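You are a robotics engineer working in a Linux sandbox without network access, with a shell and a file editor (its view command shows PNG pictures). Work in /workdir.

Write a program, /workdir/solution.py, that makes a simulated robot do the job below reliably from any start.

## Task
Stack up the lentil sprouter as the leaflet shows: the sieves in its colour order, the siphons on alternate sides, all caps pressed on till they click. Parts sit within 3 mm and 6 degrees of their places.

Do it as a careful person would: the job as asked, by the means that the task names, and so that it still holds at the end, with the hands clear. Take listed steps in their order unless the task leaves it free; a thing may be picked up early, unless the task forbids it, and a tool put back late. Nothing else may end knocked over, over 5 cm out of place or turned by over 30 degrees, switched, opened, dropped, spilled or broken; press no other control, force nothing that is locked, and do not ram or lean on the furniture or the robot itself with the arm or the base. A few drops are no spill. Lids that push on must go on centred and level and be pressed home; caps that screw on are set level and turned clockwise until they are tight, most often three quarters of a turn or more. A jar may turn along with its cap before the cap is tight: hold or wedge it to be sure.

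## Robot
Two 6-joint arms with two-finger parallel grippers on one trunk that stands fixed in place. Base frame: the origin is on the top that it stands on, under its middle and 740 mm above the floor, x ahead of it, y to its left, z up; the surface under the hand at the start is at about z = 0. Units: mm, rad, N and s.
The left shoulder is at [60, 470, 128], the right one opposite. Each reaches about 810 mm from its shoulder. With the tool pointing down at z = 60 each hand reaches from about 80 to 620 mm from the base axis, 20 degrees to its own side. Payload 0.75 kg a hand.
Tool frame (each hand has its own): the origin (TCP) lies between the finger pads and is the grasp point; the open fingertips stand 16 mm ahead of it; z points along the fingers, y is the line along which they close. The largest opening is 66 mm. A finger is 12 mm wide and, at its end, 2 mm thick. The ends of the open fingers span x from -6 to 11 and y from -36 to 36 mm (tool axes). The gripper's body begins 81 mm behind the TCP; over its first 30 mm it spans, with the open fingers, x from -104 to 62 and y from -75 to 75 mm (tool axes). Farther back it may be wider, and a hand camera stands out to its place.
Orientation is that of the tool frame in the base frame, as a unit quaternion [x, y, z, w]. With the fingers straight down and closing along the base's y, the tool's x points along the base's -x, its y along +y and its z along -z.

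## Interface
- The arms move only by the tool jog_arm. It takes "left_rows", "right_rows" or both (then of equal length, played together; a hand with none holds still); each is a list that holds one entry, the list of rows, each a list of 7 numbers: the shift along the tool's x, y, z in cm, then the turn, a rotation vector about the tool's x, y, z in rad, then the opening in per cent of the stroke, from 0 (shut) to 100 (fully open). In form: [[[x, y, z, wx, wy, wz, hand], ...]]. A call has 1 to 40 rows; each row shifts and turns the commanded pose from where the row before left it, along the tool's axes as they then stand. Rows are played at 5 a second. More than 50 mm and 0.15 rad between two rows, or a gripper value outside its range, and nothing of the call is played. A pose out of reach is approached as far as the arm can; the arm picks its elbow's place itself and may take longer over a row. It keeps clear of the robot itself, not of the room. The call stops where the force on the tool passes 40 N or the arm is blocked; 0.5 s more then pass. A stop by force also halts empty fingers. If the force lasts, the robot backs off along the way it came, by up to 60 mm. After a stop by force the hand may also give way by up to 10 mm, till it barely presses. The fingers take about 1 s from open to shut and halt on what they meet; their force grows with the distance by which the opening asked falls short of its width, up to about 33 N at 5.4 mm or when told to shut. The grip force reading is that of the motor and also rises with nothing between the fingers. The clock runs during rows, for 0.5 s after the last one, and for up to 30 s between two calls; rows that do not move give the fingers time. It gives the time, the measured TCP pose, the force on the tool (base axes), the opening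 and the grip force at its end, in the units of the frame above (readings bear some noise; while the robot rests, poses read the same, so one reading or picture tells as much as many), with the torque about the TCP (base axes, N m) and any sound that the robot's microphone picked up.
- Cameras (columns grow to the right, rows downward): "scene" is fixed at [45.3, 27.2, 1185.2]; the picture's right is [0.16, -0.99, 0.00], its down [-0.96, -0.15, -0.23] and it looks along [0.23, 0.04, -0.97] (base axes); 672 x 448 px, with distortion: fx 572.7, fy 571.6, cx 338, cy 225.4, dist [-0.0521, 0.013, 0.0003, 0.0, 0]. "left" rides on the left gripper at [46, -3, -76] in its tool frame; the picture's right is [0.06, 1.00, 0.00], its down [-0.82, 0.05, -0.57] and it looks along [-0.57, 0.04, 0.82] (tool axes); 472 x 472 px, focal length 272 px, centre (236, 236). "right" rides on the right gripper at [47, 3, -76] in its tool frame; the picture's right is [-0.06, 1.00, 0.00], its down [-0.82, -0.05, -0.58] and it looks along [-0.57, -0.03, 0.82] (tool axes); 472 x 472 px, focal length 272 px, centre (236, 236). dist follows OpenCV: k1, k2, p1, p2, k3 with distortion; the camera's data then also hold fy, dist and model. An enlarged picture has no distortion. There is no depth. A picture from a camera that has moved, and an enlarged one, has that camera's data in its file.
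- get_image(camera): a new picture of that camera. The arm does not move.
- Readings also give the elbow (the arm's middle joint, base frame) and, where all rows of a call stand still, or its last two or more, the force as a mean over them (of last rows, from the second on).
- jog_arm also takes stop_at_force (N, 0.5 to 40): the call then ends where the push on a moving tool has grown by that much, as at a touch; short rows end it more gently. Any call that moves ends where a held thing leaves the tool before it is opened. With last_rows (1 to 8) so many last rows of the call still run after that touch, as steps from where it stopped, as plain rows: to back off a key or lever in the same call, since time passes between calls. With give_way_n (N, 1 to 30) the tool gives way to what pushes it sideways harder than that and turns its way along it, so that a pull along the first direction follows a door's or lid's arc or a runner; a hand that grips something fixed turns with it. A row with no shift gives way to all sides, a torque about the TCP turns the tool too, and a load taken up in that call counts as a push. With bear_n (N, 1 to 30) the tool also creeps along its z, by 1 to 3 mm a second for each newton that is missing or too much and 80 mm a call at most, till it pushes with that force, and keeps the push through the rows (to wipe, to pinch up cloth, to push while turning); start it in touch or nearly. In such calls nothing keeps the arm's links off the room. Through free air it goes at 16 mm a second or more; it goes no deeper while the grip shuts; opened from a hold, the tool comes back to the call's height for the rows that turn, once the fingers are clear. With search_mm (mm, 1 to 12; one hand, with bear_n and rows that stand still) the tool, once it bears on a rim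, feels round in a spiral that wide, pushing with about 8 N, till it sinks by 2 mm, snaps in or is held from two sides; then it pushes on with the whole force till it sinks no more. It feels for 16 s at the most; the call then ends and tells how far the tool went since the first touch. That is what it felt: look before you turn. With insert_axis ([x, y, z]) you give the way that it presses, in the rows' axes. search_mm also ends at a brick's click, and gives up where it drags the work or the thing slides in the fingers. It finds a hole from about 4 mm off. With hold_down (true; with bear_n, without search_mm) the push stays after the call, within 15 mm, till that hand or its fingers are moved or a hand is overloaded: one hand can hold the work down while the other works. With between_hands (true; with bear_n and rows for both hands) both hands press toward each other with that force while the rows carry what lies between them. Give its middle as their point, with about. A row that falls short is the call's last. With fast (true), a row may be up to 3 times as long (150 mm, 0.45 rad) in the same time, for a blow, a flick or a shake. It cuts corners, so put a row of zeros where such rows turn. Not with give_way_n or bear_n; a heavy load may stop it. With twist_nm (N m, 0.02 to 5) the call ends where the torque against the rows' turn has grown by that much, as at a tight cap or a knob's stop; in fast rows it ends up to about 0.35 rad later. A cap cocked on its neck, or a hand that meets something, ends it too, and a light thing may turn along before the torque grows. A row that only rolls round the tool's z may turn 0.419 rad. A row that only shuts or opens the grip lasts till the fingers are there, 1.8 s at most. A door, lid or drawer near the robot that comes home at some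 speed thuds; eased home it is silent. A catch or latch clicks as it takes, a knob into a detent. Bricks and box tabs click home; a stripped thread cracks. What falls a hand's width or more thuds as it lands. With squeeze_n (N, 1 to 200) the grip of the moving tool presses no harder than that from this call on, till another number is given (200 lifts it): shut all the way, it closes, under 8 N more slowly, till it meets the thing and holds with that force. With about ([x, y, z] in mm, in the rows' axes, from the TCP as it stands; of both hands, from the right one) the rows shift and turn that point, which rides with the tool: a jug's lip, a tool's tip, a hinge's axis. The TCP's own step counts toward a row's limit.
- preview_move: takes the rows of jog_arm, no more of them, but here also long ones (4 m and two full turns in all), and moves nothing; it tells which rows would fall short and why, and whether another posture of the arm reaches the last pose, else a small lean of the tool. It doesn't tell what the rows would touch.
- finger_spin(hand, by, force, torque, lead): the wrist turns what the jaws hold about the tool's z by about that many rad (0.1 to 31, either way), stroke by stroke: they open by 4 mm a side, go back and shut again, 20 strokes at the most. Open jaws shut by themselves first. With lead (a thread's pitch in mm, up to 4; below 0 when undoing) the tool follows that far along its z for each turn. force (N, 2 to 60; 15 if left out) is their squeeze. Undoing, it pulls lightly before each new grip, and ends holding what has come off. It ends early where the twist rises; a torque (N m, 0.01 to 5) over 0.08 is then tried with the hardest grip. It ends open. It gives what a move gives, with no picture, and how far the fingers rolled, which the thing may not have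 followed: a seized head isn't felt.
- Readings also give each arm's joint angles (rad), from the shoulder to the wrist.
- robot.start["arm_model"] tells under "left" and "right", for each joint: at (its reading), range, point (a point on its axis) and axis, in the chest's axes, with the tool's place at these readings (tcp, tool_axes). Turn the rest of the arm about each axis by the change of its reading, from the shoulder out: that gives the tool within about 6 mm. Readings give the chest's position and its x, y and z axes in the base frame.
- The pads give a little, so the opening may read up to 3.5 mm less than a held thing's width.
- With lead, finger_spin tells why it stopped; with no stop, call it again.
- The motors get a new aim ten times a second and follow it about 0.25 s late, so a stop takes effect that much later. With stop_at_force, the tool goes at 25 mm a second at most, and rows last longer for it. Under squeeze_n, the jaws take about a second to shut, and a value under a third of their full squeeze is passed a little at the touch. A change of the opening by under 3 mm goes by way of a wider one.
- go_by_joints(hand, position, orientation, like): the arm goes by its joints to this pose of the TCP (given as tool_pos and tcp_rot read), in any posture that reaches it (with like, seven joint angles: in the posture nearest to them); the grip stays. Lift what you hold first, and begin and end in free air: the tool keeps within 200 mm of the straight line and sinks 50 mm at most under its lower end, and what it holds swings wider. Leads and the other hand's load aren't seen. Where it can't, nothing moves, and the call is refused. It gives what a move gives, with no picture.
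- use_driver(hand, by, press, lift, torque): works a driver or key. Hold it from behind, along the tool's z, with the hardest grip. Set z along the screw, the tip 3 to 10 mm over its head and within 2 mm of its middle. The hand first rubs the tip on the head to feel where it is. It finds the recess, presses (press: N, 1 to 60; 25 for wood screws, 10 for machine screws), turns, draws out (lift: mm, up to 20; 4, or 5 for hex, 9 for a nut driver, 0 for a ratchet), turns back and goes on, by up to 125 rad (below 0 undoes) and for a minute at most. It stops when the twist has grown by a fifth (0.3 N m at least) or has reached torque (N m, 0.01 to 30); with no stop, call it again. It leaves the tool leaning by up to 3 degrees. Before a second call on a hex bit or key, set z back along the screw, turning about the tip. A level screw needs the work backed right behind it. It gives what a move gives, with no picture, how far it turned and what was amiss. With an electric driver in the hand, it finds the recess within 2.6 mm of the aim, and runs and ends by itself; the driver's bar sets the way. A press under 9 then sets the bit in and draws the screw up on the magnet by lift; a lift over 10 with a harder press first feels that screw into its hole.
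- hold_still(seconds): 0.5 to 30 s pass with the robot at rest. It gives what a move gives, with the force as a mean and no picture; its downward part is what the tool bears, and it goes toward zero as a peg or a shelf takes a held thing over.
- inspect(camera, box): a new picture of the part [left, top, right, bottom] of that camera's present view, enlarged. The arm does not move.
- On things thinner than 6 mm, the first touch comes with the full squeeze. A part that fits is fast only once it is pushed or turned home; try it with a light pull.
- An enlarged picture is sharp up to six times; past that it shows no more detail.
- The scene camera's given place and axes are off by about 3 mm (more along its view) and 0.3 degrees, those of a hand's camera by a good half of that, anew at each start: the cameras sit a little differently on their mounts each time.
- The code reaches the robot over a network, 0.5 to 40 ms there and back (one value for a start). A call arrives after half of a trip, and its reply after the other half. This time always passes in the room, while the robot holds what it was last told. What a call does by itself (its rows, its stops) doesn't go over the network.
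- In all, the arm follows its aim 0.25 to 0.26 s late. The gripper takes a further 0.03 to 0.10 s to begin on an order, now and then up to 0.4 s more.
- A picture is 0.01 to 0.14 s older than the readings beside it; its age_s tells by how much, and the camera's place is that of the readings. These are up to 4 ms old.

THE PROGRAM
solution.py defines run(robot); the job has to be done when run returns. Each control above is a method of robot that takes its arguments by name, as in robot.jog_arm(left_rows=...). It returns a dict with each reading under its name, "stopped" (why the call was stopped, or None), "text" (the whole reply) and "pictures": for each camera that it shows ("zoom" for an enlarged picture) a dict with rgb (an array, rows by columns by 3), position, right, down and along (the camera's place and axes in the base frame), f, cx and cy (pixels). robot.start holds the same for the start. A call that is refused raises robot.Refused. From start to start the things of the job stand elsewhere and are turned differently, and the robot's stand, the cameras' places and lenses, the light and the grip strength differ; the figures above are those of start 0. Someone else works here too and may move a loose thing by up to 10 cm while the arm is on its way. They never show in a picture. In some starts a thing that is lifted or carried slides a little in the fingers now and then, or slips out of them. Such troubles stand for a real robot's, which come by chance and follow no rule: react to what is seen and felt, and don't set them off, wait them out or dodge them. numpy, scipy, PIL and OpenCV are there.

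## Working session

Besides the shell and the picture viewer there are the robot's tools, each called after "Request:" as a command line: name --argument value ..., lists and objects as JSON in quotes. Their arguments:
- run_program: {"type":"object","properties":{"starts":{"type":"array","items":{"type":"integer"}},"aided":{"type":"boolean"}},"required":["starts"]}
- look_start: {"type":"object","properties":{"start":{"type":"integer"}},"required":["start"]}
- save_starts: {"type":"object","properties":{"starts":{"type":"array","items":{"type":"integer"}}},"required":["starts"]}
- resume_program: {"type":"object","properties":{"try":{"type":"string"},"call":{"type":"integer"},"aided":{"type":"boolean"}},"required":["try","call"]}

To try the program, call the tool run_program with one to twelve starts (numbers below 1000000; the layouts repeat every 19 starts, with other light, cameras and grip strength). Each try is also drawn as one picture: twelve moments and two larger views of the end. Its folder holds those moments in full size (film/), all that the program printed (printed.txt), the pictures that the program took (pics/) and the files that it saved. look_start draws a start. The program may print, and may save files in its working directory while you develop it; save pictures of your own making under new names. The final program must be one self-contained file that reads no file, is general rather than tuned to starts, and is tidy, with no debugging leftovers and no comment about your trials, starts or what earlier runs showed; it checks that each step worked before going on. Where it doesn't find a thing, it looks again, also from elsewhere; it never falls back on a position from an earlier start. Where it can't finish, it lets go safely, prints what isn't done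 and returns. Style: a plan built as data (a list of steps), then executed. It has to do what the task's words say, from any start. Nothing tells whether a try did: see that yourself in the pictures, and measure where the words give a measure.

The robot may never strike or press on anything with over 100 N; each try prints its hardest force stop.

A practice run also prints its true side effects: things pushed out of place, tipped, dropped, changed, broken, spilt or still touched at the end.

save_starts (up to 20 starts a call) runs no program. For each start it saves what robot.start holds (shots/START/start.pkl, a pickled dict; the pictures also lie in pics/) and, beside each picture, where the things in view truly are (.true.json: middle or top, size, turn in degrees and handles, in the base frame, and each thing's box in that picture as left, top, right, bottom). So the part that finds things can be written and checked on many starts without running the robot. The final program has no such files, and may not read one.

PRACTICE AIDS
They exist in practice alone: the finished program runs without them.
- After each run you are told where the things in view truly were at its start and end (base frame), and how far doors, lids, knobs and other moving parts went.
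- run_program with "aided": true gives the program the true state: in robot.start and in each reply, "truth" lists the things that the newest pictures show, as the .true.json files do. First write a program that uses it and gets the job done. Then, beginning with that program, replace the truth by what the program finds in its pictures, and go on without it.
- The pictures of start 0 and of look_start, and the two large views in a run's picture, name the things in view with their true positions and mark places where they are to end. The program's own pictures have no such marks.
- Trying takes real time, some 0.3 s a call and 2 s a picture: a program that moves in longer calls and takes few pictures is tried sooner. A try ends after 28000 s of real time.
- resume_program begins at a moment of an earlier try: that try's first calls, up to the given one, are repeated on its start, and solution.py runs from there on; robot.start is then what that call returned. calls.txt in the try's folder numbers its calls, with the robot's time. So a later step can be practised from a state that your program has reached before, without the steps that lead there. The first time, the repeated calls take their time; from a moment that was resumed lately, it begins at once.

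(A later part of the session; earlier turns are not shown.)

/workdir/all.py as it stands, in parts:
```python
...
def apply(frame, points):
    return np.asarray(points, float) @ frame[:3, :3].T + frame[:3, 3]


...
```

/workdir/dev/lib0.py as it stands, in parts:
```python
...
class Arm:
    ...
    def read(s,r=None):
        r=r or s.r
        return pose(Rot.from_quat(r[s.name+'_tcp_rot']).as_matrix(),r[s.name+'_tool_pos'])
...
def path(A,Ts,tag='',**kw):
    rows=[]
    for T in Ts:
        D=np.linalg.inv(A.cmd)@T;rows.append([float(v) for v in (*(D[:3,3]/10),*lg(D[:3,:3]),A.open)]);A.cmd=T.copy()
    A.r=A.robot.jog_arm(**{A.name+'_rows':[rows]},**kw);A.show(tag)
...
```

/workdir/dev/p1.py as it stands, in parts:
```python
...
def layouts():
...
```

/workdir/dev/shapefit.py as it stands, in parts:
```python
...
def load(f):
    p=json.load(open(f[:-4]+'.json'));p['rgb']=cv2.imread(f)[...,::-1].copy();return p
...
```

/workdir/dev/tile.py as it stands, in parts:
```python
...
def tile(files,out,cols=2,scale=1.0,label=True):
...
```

```bash
cd /workdir; ls runs | tail -15; cat dev/ed.py dev/mock.py dev/sum.py dev/tr.sh dev/lg.py; cat dev/vw.py
```

```text
018_start14
018_start2
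018_start3
018_start4
018_start5
018_start7
019_start39
019_start4
019_start40
019_start41
019_start45
019_start46
019_start47
019_start48
019_start55
def sub(path, old, new):
    s = open('/workdir/' + path).read()
    assert s.count(old) == 1, (path, s.count(old), old[:60])
    open('/workdir/' + path, 'w').write(s.replace(old, new))
def between(path, start, end, new):
    s = open('/workdir/' + path).read()
    assert s.count(start) == 1, (path, s.count(start), start)
    i = s.index(start); j = s.index(end, i + 1) if end else len(s)
    open('/workdir/' + path, 'w').write(s[:i] + new + s[j:])
# kinematic mock: checks planning of the whole job without vision
__name__='x';exec(open('dev/p1.py').read())
import traceback
LOG=[]
def trace(*a):
    if a[0] in('route','relay','hand over','TROUBLE','lookouts'): LOG.append(a)
def show(*a): pass
def truth_of(*a): return ''
def follow(s,path,pace=0):
    P=np.array(path)
    if (P<LOWEST-.13).any() or (P>HIGHEST+.1).any(): LOG.append(('LIMIT',s.name,P.min(0),P.max(0)))
    s.joints=path[-1];s.gap=s.gap if s.load else s.opening
def grip(s,o):
    s.opening=o;s.gap=o if o else sys._getframe(1).f_locals['grasp'].width-1
Arm.follow=follow;Arm.grip=grip;Arm.get_in_step=lambda s:None
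Cell.view_from=lambda s,a:None;Cell.track=lambda s,v,t,k:Fit(t[0].frame,1,1,1);Cell.share_in_sight=lambda *a:1;Cell.review=lambda *a:{}
def press(s): s.cell.clicked=True
Fitting.press=press
L=layouts();rng=np.random.default_rng(int(sys.argv[2]) if len(sys.argv)>2 else 0)
for k in eval(sys.argv[1]):
    cell=make(k,L);cell.robot.Refused=KeyError;pan=cell.stack[0];pan.merit=1;t0=time.time()
    if len(sys.argv)>2:
        for a in cell.arms: a.errors[:15]=(rng.normal(size=21)*np.sqrt(np.diag(ARM_DOUBT)))[:15]
    if np.sin(yaw_of(pan.frame))>0: pan.local=pan.local@flat(0,0,0,np.pi)
    for s in PARTS: PARTS[s]=len(cell.all_of(s))
    o=[]
    for step in make_plan(list(zip(['green','orange','blue','yellow','purple'],[1,0,1,0,1]))):
        if not any(t.shape is step.shape for t in cell.loose()): continue
        LOG.clear()
        try: persist(cell,do_step,step)
        except Trouble as e: o.append(f'\n  FAILED {step.what}: {LOG[:6]}');break
        for a in LOG: o.append(f'{step.what[:2]}{a[4][0][0].upper() if a[4] else ""}{a[3]:.0f}' if a[0]=='route' else f'relay{a[1]:.0f}' if a[0]=='relay' else f'HO {a[1]:.1f} {a[2]:.1f} {a[3][0]} {a[3][1][1]/DEG:.0f} {a[3][2][1]/DEG:.0f} {a[3][3]}' if a[0]=='hand over' else ' '.join('%d:%.1f'%x for x in a[1])+';' if a[0]=='lookouts' else str(a))
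    try: persist(cell,withdraw)
    except Trouble as e: o.append(str(e))
    print(k,round(time.time()-t0),*o,flush=True)
import sys,glob,re
for d in sorted(glob.glob(f'runs/{sys.argv[1]}*'),key=lambda d:int(d.split('start')[1])):
    o=[];last=None
    for l in open(d+'/trace.txt'):
        m=re.match(r'\[(\d+)\] (\w+) ?(.*)',l)
        if not m:
            if re.match(r'\w+.*:',l) and not l.startswith('Traceback'): o.append('!!'+l.strip()[:100])
            continue
        k,w,rest=m.groups();t=None
        if w=='STEP': t='|'+rest[:2]+re.sub(r'\D','',' '.join(rest.split()[:-2]))
        elif w=='RETRY': t='r'
        elif w in('TROUBLE','GAVE','CRASH'): t=f'[{k}]{w[0]}:'+rest.replace('the ','')[:70] if 'lies otherwise' not in rest else '~'
        elif w in('moved','forget'): t=f'[{k}]{w}:{rest[:4]}'
        elif w in('relay','DONE'): t=w
        elif w=='REPLY' and not rest.startswith('snap') : t=f'[{k}]<{re.sub(r"stopped in row . |None |; the commanded.*","",rest)[:80]}>'
        if t:
            b=re.sub(r'\[\d+\]','',t)
            o.append('"' if b==last and len(b)>2 else t);last=b
    print(d[5:],*o)
#!/bin/bash
# tr.sh run from to [regex]
awk -v a=$2 -v b=$3 '{k=substr($1,2)+0} k>=a&&k<=b' runs/$1/trace.txt | grep -E "${4:-.}" | sed 's/np.float64//; s/  */ /g; s/\[ /[/g' | cut -c1-150
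import sys,pickle,numpy as np
np.set_printoptions(precision=2,suppress=True,linewidth=200)
run=sys.argv[1].replace('_','_start');a,b=int(sys.argv[2]),int(sys.argv[3]);h=sys.argv[4]
log=pickle.load(open(f'runs/{run}/log.pkl','rb'))
std=None
for k in range(a,b+1):
    n,kw,r=log[k]
    if h+'_tool_pos' not in r: print(k,n,kw);continue
    rows=kw.get(h+'_rows');s=np.sum(rows[0],0)[:6].round(3) if rows else ''
    extra={x:y for x,y in r.items() if 'joints allow' not in x and not x.startswith(('left_','right_','chest','text','pictures','truth','time')) and y}
    print(k,n[:3],len(rows[0]) if rows else '',s,{x:y for x,y in kw.items() if 'rows' not in x and x not in('insert_axis','position','orientation')},'pos',r[h+'_tool_pos'],'F',r[h+'_force'],'gap',r[h+'_finger_gap'],extra or '')
import sys,glob,cv2,numpy as np
sys.path.insert(0,'dev');from tile import tile
# vw.py cols scale height run:pattern ...
ims=[]
for a in sys.argv[4:]:
    r,ps=a.split(':')
    for p in ps.split(','):
        n=''.join(c for c in p if c.isdigit());t=p[len(n):]
        for f in sorted(glob.glob(f'runs/{r.replace("_","_start")}/v{int(n):04d}_{t}*')):
            im=cv2.imread(f)[:int(sys.argv[3])];k=float(sys.argv[2]);im=cv2.resize(im,None,fx=k,fy=k,interpolation=cv2.INTER_AREA);cv2.putText(im,r+' '+f.split('/')[-1][:-4],(3,14),0,.5,(0,255,255));ims.append(im)
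tile(ims,'view/a.jpg',int(sys.argv[1]))
```

```bash
cd /workdir; grep -h -E "REPLY|press|STEP (siphon|vent)|TROUBLE" runs/019_start{39,40,46}/trace.txt | cut -c1-170 | head -90
```

```text
[84] STEP siphon cap 1 164.3 72
[106] REPLY snap None
[176] STEP siphon cap 2 329.4 87
[187] REPLY None stopped in row 10 (left hand): the arm was blocked (upper arm on something outside); the commanded pose is now the measured one
[187] TROUBLE the left arm stopped short
[218] REPLY snap None
[249] TROUBLE the blue sieve lies otherwise than it seemed to
[277] STEP siphon cap 3 520.1 107
[297] REPLY snap None
[355] STEP siphon cap 4 661.7 120
[375] REPLY snap None
[439] STEP siphon cap 5 811.3 131
[461] REPLY snap None
[542] STEP vent cap 1016.0 150
[566] REPLY snap None
[566] press 14 snap [2.6, -8.1, 20.4]
[35] TROUBLE the tray is not where it was seen
[62] TROUBLE the green sieve lies otherwise than it seemed to
[92] STEP siphon cap 1 184.3 70
[112] REPLY snap None
[207] STEP siphon cap 2 380.4 87
[227] REPLY snap None
[286] STEP siphon cap 3 528.0 100
[307] REPLY snap None
[341] TROUBLE the yellow sieve lies otherwise than it seemed to
[372] STEP siphon cap 4 685.4 114
[395] REPLY snap None
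[395] press 14 snap [7.0, 7.5, 18.7]
[455] STEP siphon cap 5 840.2 123
[476] REPLY snap None
[543] STEP vent cap 1021.8 141
[581] REPLY snap None
[581] press 14 snap [7.6, 6.2, 19.2]
[87] STEP siphon cap 1 174.4 57
[122] REPLY snap None
[122] press 14 snap [0.6, 2.4, 17.0]
[153] TROUBLE the orange sieve lies otherwise than it seemed to
[184] STEP siphon cap 2 349.9 72
[209] REPLY snap None
[209] press 14 snap [-3.2, 0.4, 20.4]
[272] STEP siphon cap 3 509.9 85
[298] press 14 None [3.4, -5.2, 19.1]
[299] press 22 None [3.5, -4.3, 26.0]
[300] REPLY snap None
[300] press 30 snap [3.8, -3.0, 35.3]
[333] TROUBLE the yellow sieve lies otherwise than it seemed to
[364] STEP siphon cap 4 681.2 98
[384] REPLY snap None
[416] TROUBLE the purple sieve lies otherwise than it seemed to
[463] STEP siphon cap 5 848.7 109
[484] REPLY snap None
[642] TROUBLE the funnel would not go into its place
[772] STEP vent cap 1407.9 158
[796] REPLY snap None
[796] press 14 snap [3.5, -9.5, 21.3]
```

```bash
cd /workdir; cat dev/jr.py dev/bench.py dev/jv.py dev/worst.py; cat dev/p1.py
```

```text
# journal replay: re-runs perception of a recorded run with the present src
exec(open('dev/play.py').read())
import os
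SH={s.name:s for s in [*PARTS,LEAFLET]}
EV=[];VERB=[False];NOW=[0]
def trace(*a):
    EV.append((NOW[0],*a))
    if VERB[0]: print(f'[{NOW[0]}]',*a)
def show(*a): pass
def centre(b): return apply(b.frame,(0,0,b.shape.skin[:,2].max()/2))
def true_of(r,shape,frame,lim=12):
    c=apply(frame,(0,0,shape.skin[:,2].max()/2))
    return min([t for t in r.get('truth') or [] if shape.name in t['name'].replace(' seed','') and norm(c-t['centre'])<lim],key=lambda t:norm(c-t['centre']),default=None)
class Feeder:
    class Refused(Exception): pass
    def __init__(s,run): s.log=load_run(run);s.start=fill(s.log[0][2]);s.k=0
    def __getattr__(s,n):
        if n.startswith('_'): raise AttributeError(n)
        return lambda **kw: fill(s.log[s.k+1][2]) if n in('get_image','inspect') else s.log[s.k+1][2]
os.makedirs('/tmp/snap',exist_ok=True)
class Pk(pickle.Pickler):
    def persistent_id(s,o): return o.name if isinstance(o,Shape) else 'robot' if isinstance(o,Feeder) else None
def jreplay(run,last=10**9,hook=None,first=0):
    R=Feeder(run);cell=Cell(R);J=pickle.load(open(f'runs/{run}/journal.pkl','rb'));V={};res=[];EV.clear();tag=None;fits={}
    i0=0
    if first:
        i0=max(i for i in (int(f.split('@')[1]) for f in glob.glob(f'/tmp/snap/{run}@*')) if J[i][1]<=first)
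        class Un(pickle.Unpickler):
            def persistent_load(s,n): return R if n=='robot' else SH[n]
        cell=Un(open(f'/tmp/snap/{run}@{i0}','rb')).load()
    def dec(e):
        if e[0]=='body':
            sh,fr=SH[e[1]],e[2];c=cell.all_of(sh);held=[t for t in c if t.hand and e[3]]
            t=min(held or c,key=lambda t:norm(t.place-fr[:3,3]),default=None)
            if t is None or not held and norm(t.place-fr[:3,3])>25:
                trace('LOST',e[1])
                if len(c)>=PARTS.get(sh,1) and t not in cell.stack and PARTS.get(sh)==1: cell.things.remove(t)
                t=Body(cell.belief,fr.copy(),ON_TABLE,shape=sh);cell.things.append(t)
            n=18 if not sh.period else round(2*np.pi/sh.period)
            turn=min((flat(0,0,0,2*np.pi*i/n) for i in range(n)),key=lambda T:norm(offset(t.frame@T,fr)[3:]));t.local=t.local@turn
            return t
        if e[0]=='arm': return cell.arms[e[1]=='right']
        if e[0]=='view': return V[e[1]]
        if e[0]=='list': return [dec(x) for x in e[1]]
        if e[0]=='grasp': return Grasp(e[1],e[2],(),0)
        return cell if e[0]=='cell' else cell.belief if e[0]=='belief' else e[1]
    for i,(name,k,args) in enumerate(J):
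        if k>last: break
        if i<i0: continue
        if not first and (name=='attach' or J[i-1][0]=='Belief.tie'): Pk(open(f'/tmp/snap/{run}@{i}','wb')).dump(cell)
        R.k=NOW[0]=k
        if name=='Belief.loosen' and len(args[1][1])>1: a=[cell.belief,list(cell.stack),dec(args[2])]
        elif name=='Cell.track' and len(args[2][1])>1:
            b=dec(args[2][1][0]);a=[cell,dec(args[1]),[b]+[t for t in cell.stack if t is not b],dec(args[3])]
        else: a=[dec(x) for x in args]
        if not cell.stack and name=='Cell.track' and cell.all_of(PAN): cell.stack.append(cell.all_of(PAN)[0])
        if name=='Cell.track' and a[2][0].hand: a[3]=play_between_pads(a[2][0],*SLIP)
        if name=='Belief.loosen' and a[1][0].hand: a[2]=play_between_pads(a[1][0],0.7,2*DEG)
        if hook and hook(cell,name,k,a,R): continue
        if name=='show':
            tag=a[0];trace(tag,*['%s %.2f/%.2f'%(t.shape.name[:5],f.support,f.share) for t,f in fits.items()])
            res+=[dict(kind='fit',run=run,k=k,tag=tag,shape=t.shape.name,support=f.support,share=f.share,held=bool(t.hand)) for t,f in fits.items()];fits={};continue
        if name=='Fitting.misfit':
            th,base,seat,arm=a[0];r=R.log[k][2]
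            if R.log[k][0]=='get_image':
                tb=true_of(r,base.shape,base.frame,16);ta=tb and true_of(r,th.shape,shifted(th.frame,tb['centre']-centre(base)),13)
                if ta:
                    e=centre(th)-centre(base)-np.subtract(ta['centre'],tb['centre']);t=tag
                    if tag=='look' and J[i+1][0]=='Cell.view_from': t='aim'
                    res.append(dict(kind='err',run=run,k=k,tag=t,shape=th.shape.name,e=e));trace('err',e,'base',centre(base)-tb['centre'],'tilt',ta['tilt'],round(min(tilt_of(th.frame),np.pi-tilt_of(th.frame))/DEG,1))
            continue
        out=(getattr(a[0],name.split('.')[1])(*a[1:]) if '.' in name else globals()[name](*a))
        if isinstance(out,View): V={kk:v for kk,v in V.items() if kk>k-30};V[k+1]=out
        if name=='Cell.track': fits[a[2][0]]=out
        if name=='Cell.review': fits.update(out)
        if name=='Belief.tie': cell.stack.append(a[1])
        if name=='Body.pass_to' and a[1] is None:
            for arm in cell.arms: arm.load=None
            if a[0].shape in(CAP,VENT) and a[0].place[2]>25: cell.stack.append(a[0])
    return cell,res,V
def picture(view,shape,frame,covers=(),k=2,crop=True,size=500,label=''):
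    pts,nr,tints,_=contour(view,shape,frame,covers);px=view.pixels(pts);allpx=view.pixels(silhouette(view,shape,frame)[0]).clip(0,471)
    pl,me=edges_across(view,px,nr,tints,3);w=max(.7,.22*view.scale(frame[:3,3]));m=(me*np.exp(-.5*(pl/w)**2)).max(1)
    c=(allpx.min(0)+allpx.max(0))/2;k=size/(np.ptp(allpx,axis=0).max()+30);M=np.array([[k,0,size/2-k*c[0]],[0,k,size/2-k*c[1]]])
    im=cv2.warpAffine((255*(view.rgb[...,::-1]/255)**.7).astype(np.uint8),M,(size,size),flags=cv2.INTER_CUBIC)
    for u,mm in zip(px,m): cv2.circle(im,tuple(np.round((u*k+M[:,2])*16).astype(int)),20,(0,255,0) if mm>.3 else (255,255,0) if mm>.12 else (255,0,255),-1,cv2.LINE_AA,4)
    cv2.putText(im,label,(3,14),0,.5,(0,255,255));return im
import os;os.environ['OMP_NUM_THREADS']='1';os.environ['OPENBLAS_NUM_THREADS']='1'
exec(open('dev/jr.py').read())
import multiprocessing as mp,collections
hook=None;LAST=10**9
for a in sys.argv[2:]: exec(a)
def one(run):
    cell,res,_=jreplay(run,LAST,hook)
    return run,res,collections.Counter((e[1],e[2][-5:]) for e in EV if e[1] in('moved','forget','LOST')),[a.lens.local[:3,3]-(46.45,-2.78*a.side,-76.06) for a in cell.arms]
runs=[r[5:] for p in sys.argv[1].split(',') for r in sorted(glob.glob('runs/'+p.replace('_','_start')))]
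with mp.Pool(2) as p: out=p.map(one,runs,1)
pickle.dump(out,open('/tmp/bench.pkl','wb'))
E={};F={}
for run,res,C,lens in out:
    e=np.array([r['e'] for r in res if r['kind']=='err'])
    print(run[9:],'rms %.2f'%np.sqrt((e**2).mean()),*lens,*['%s:%s %d'%(a[:2],b,n) for (a,b),n in C.items()])
    for r in res:
        key=r['shape'].split()[-1 if 'sieve' in r['shape'] else 0]
        if r['kind']=='err': E.setdefault(key,{}).setdefault(r['tag'],[]).append(r['e'])
        else: F.setdefault(key,{}).setdefault(r['tag']+'H'*r['held'],[]).append(r['support'])
for k in E: print('%-7s'%k,*['| %s %d xy %.2f/%.1f z %+.2f %.2f/%.1f'%(t,len(e),np.sqrt((e[:,:2]**2).sum(1).mean()),norm(e[:,:2],axis=1).max(),e[:,2].mean(),e[:,2].std(),abs(e[:,2]).max()) for t in('aim','touch','end') if t in E[k] for e in [np.array(E[k][t])]])
for k in F: print('%-7s'%k,*['%s %.0f/%.0f/%.0f'%(t,*100*np.percentile(s,(0,10,50))) for t,s in F[k].items()])
import os;os.environ['OMP_NUM_THREADS']='1'
exec(open('dev/jr.py').read())
ims=[]
for arg in sys.argv[2:]:
    run,ks=arg.split(':');ks=eval(f'[{ks}]');last=[]
    def hook(cell,name,k,a,R):
        if k in ks and name in('Cell.track','Cell.review') and sys.argv[1].lower() in a[2][0].shape.name and (sys.argv[1].islower() or not a[2][0].hand): last[:]=[a[2][0]]
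        if name=='show' and last:
            t=last.pop();v=a[1];v.camera=v.lens.frame;cell.claim_rims(v,t);ims.append(picture(v,t.shape,t.frame,cell.covers(v,t.frame,t),size=380,label=f'{run} {k} {a[0]}'))
    jreplay(run.replace('_','_start'),max(ks),hook,min(ks)-1)
tile(ims,'view/a.jpg',4)
import pickle,sys,numpy as np
np.set_printoptions(precision=1,suppress=True)
for run,res,C,_ in pickle.load(open('/tmp/bench.pkl','rb')):
    print(run[9:],*['%d%s%s'%(r['k'],r['tag'][0],str(r['e']).replace('  ',' ')) for r in res if r['kind']=='err' and sys.argv[1] in r['shape'] and r['tag']!='look' and np.linalg.norm(r['e'])>float(sys.argv[2])][:8],'|',*['%d%s:%.0f'%(r['k'],r['tag'][0]+'H'*r['held'],100*r['support']) for r in res if r['kind']=='fit' and sys.argv[1] in r['shape'] and r['support']<float(sys.argv[3])][:10])
exec(open('dev/play.py').read())
NAMES={s.name:s for s in [*PARTS,LEAFLET]}
def layouts():
    L={}
    for f in 'ab':
        for r,(T,e) in pickle.load(open(f'dev/lay{f}.pkl','rb')).items():
            if len(T)==20: L.setdefault(int(r[9:])%19,[(NAMES[n],F) for n,F,m,_ in T])
    for k in range(19):
        if k in L: continue
        th=max((json.load(open(f'shots/{s}/pics/000_scene.true.json'))['things'] for s in(k,k+19)),key=len)
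        L[k]=[(next(s for n,s in NAMES.items() if n in t['name'].replace(' seed','')),flat(*t['centre'][:2],0,t['yaw']*DEG)) for t in th]+[L[0][0]]
    return L
def make(k,L):
    class R: start=pickle.load(open(f'shots/{k}/start.pkl','rb'))
    cell=Cell(R)
    cell.things=[Body(cell.belief,F,ON_TABLE,shape=s) for s,F in L[k]];cell.stack=cell.all_of(PAN)
    for a in cell.arms: a.joints=a.posture(0,260,300)
    return cell
if __name__=='__main__':
  L=layouts()
  for k in range(int(sys.argv[1]),19,2):
    cell=make(k,L);pan=cell.stack[0];base=pan.frame
    if np.sin(yaw_of(base))>0: base=base@flat(0,0,0,np.pi)
    steps=[]
    for i,c in enumerate(['green','orange','blue','yellow','purple']):
        T=base@flat(0,0,33*(i+1),np.pi*i);steps+=[(TRAY,T,30),(SIEVES[c],T@flat(BED_X,0,9),52),(CAP,T@flat(42,0,9),52)]
    T=base@flat(0,0,198);steps+=[(LID,T,30),(VENT,T@flat(39,0,11),35)];o=[];t0=time.time()
    for shape,T,rise in steps:
        c=[t for t in cell.loose() if t.shape is shape]
        if not c: continue
        t=min(c,key=lambda t:norm(t.place-pan.place));r=best_route(cell,t,t.frame,T,rise)
        o.append(shape.name[0]+('%s%d/%.0f'%(r.arm.name[0].upper(),r.taking.family[1]/DEG,r.cost) if r.arm else '--'))
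        t.local=T;cell.stack.append(t)
    print(k,pan.place[:2].round(),round(time.time()-t0),' '.join(o),flush=True)
```

```bash
cd /workdir; ls runs/019_start39 | grep -v -E "^v0|^ck" ; ls runs/019_start39/film; python3 dev/lg.py 019_39 185 190 left | cut -c1-330
```

```text
calls.txt
film
film.png
journal.pkl
log.pkl
pics
printed.txt
solution.py
trace.txt
00_0s.png
01_68s.png
02_98s.png
03_144s.png
04_184s.png
05_269s.png
06_344s.png
07_482s.png
08_599s.png
09_824s.png
10_981s.png
11_1090s.png
185 jog   {} pos [165.9, 183.1, 87.6] F [0.4, -2.8, -4.2] gap 13.8 
186 get_image {'camera': 'right'}
187 jog 26 [-12.06  19.92  -4.85  -0.03   0.02   0.17] {} pos [90.3, 358.2, 248.3] F [-1.0, -0.7, 1.0] gap 13.8 {'stopped': 'stopped in row 10 (left hand): the arm was blocked (upper arm on something outside); the commanded pose is now the measured one', 'hardest press of base, trunk or arm so far': '83 N', 'stops so far': 1, 's
188 go_   {'hand': 'right'} pos [90.3, 356.1, 247.9] F [-0.1, 0.8, -1.4] gap 13.8 {'hardest press of base, trunk or arm so far': '83 N', 'stops so far': 1}
189 jog   {} pos [90.2, 355.8, 248.1] F [-0.2, 0.2, 0.3] gap 13.8 {'hardest press of base, trunk or arm so far': '83 N', 'stops so far': 1}
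190 go_   {'hand': 'left'} pos [90.2, 355.8, 248.1] F [1.5, -2.0, 2.5] gap 13.8 {'hardest press of base, trunk or arm so far': '83 N', 'stops so far': 1}
```

View /workdir/start0/pics/000_scene.png

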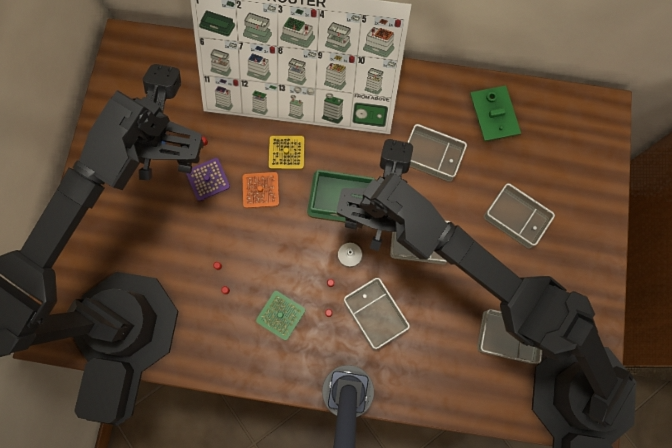

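```bash
cd /workdir; python3 - <<'E'
import pickle,numpy as np,cv2,sys
sys.path.insert(0,'dev');from tile import tile
log=pickle.load(open('runs/019_start39/log.pkl','rb'))
for k in (185,187): print(log[k][2]['left_elbow'],log[k][2]['left_joint angles'])
import glob
for d in sorted(glob.glob('runs/019*')):
    log=pickle.load(open(d+'/log.pkl','rb'))
    L=np.array([r['left_elbow'] for n,k,r in log if 'left_elbow' in r]);R=np.array([r['right_elbow'] for n,k,r in log if 'left_elbow' in r])
    print(d,L.min(0),L.max(0),R.min(0),R.max(0))
ims=[cv2.resize(cv2.imread(f'shots/{k}/pics/000_scene.png'),None,fx=.5,fy=.5,interpolation=cv2.INTER_AREA) for k in range(19)]
tile(ims,'view/a.jpg',4)
E
```

```text
[81.1, 409.9, 426.8] [1.227, 0.016, 0.0, 2.046, -0.016, 1.197, -0.124]
[22.5, 616.2, 393.2] [1.316, -0.717, 0.0, 2.11, -0.007, 1.885, -0.056]
runs/019_start39 [ 22.5 222.9 306.7] [248.  616.2 436.5] [   6.6 -518.4  304.3] [ 279.2 -247.4  437.1]
runs/019_start4 [ 23.9 206.6 208.8] [262.7 470.7 433.1] [  23.1 -472.6  257.2] [ 287.  -230.3  435.5]
runs/019_start40 [ 20.4 263.7 300.6] [279.5 506.2 435.3] [  22.1 -475.6  279.7] [ 296.  -231.1  434.3]
runs/019_start41 [ 24.1 278.9 334.4] [254.4 525.8 435.9] [  22.5 -484.7  305. ] [ 301.7 -251.7  434.6]
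runs/019_start45 [ 21.6 274.6 300.9] [280.3 494.5 434.8] [  19.3 -511.9  276.2] [ 274.7 -250.   433.9]
runs/019_start46 [ 20.3 230.1 297. ] [257.  477.5 435.8] [   8.3 -512.7  294.3] [ 306.3 -243.6  435.2]
runs/019_start47 [ 23.  266.8 300.3] [263.6 526.7 435.8] [  23.3 -484.1  324.1] [ 275.5 -269.   436.7]
runs/019_start48 [ 12.2 232.3 318.2] [252.4 488.  436.1] [   4.  -513.8  261.3] [ 325.7 -252.7  436.5]
runs/019_start55 [ 22.8 259.9 288.8] [281.5 481.4 435.6] [  21.7 -474.2  294.7] [ 298.1 -213.2  437.9]
```

View /workdir/view/a.jpg

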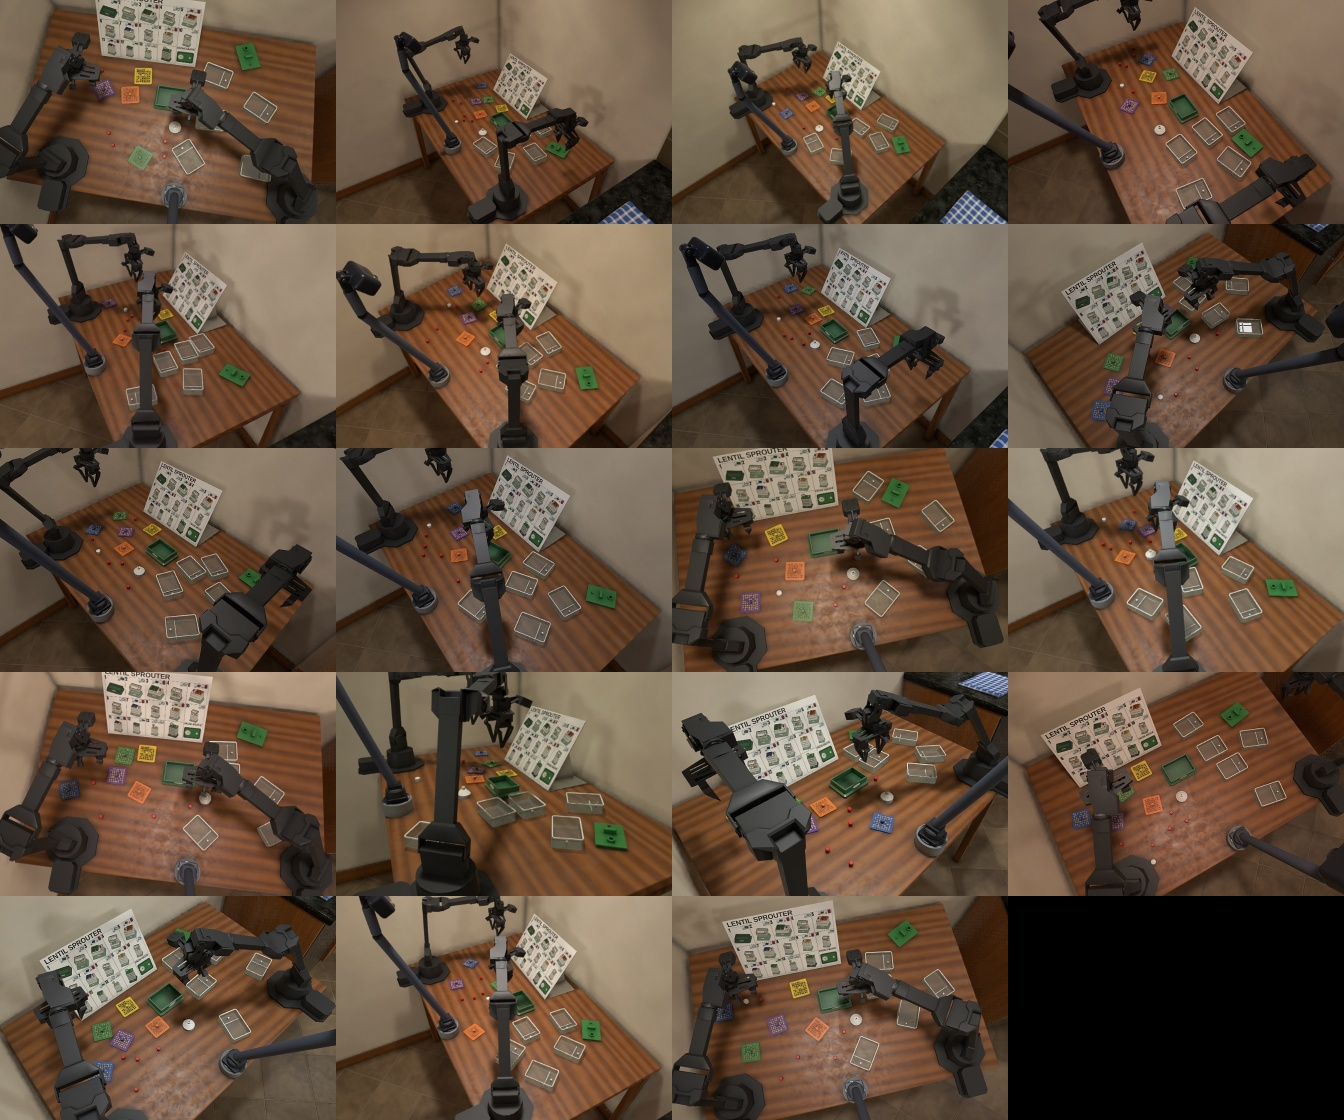

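```bash
cd /workdir; cat dev/play.py; OMP_NUM_THREADS=1 python3 - <<'E'
__name__='x';exec(open('dev/p1.py').read())
L=layouts()
for k in range(19):
    P=[(apply(F,s.skin),s.name,F) for s,F in L[k]]
    a=max(P,key=lambda p:p[0][:,1].max());b=min(P,key=lambda p:p[0][:,1].min());c=max([p for p in P if p[1]!='leaflet'],key=lambda p:p[0][:,0].max())
    print(k,a[1],a[0][:,1].max().round(),a[2][:2,3].round(),'|',b[1],b[0][:,1].min().round(),'|',c[1],c[0][:,0].max().round())
E
```

```text
import sys,glob,pickle,json,time
exec(compile(''.join(open(f).read() for f in sorted(glob.glob('/workdir/src/*.py'))),'all.py','exec'))
open('/workdir/all.py','w').write(''.join(open(f).read() for f in sorted(glob.glob('/workdir/src/*.py'))))
sys.path.insert(0,'dev');from tile import tile
np.set_printoptions(precision=2,suppress=True,linewidth=200)
cv2.setNumThreads(1)
def load_run(run):
    log=pickle.load(open(f'runs/{run}/log.pkl','rb'));files=sorted(glob.glob(f'runs/{run}/pics/*.png'),key=lambda f:int(f.split('/')[-1].split('_')[0]))
    files=[f for f in files if '/000_' not in f];k=0
    for n,kw,r in log:
        for c,p in r['pictures'].items():
            if n=='start': p['file']=f'runs/{run}/pics/000_{c}.png'
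            elif k<len(files): p['file']=files[k];assert files[k].endswith(c+'.png'),(files[k],c);k+=1
    return log
def fill(r):
    return {**r,'pictures':{c:{**p,'rgb':cv2.imread(p['file'])[...,::-1].copy()} for c,p in r['pictures'].items()}}
class Replay:
    class Refused(Exception): pass
    def __init__(s,run):
        s.log=load_run(run);s.start=fill(s.log[0][2]);s.k=0
    def __getattr__(s,n):
        if n.startswith('_'): raise AttributeError(n)
        def f(**kw):
            s.k+=1;assert s.log[s.k][0]==n,(s.k,n,s.log[s.k][0]);return fill(s.log[s.k][2])
        return f
def draw(view,items,k=1,im=None,col=(255,0,255)):
    if im is None: im=cv2.resize(view.rgb[...,::-1].astype(np.uint8),None,fx=k,fy=k,interpolation=cv2.INTER_CUBIC)
    for shape,frame in items:
        for u in view.pixels(contour(view,shape,frame)[0]): cv2.circle(im,tuple(np.round(((u+.5)*k-.5)*16).astype(int)),8,col,-1,cv2.LINE_AA,4)
    return im
0 vent cap 579.0 [353. 569.] | tray -373.0 | lid 710.0
1 blue sieve 538.0 [473. 489.] | lid -428.0 | tray 562.0
2 siphon cap 444.0 [286. 437.] | lid -513.0 | tray 631.0
3 siphon cap 600.0 [363. 593.] | tray -360.0 | lid 595.0
4 blue sieve 580.0 [494. 536.] | lid -410.0 | lid 617.0
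5 blue sieve 515.0 [397. 475.] | lid -521.0 | lid 613.0
6 blue sieve 620.0 [434. 579.] | tray -413.0 | lid 687.0
7 blue sieve 553.0 [290. 502.] | tray -471.0 | lid 668.0
8 green sieve 517.0 [425. 466.] | lid -404.0 | lid 623.0
9 blue sieve 486.0 [397. 444.] | lid -494.0 | lid 671.0
10 blue sieve 498.0 [417. 447.] | tray -470.0 | tray 669.0
11 vent cap 486.0 [207. 475.] | lid -449.0 | lid 716.0
12 blue sieve 574.0 [278. 527.] | tray -412.0 | lid 676.0
13 blue sieve 535.0 [473. 489.] | lid -494.0 | tray 657.0
14 yellow sieve 461.0 [532. 423.] | tray -505.0 | lid 695.0
15 blue sieve 598.0 [404. 553.] | lid -378.0 | tray 609.0
16 vent cap 487.0 [283. 477.] | tray -512.0 | lid 686.0
17 blue sieve 498.0 [298. 447.] | tray -488.0 | lid 673.0
18 blue sieve 523.0 [442. 484.] | tray -517.0 | lid 695.0
```

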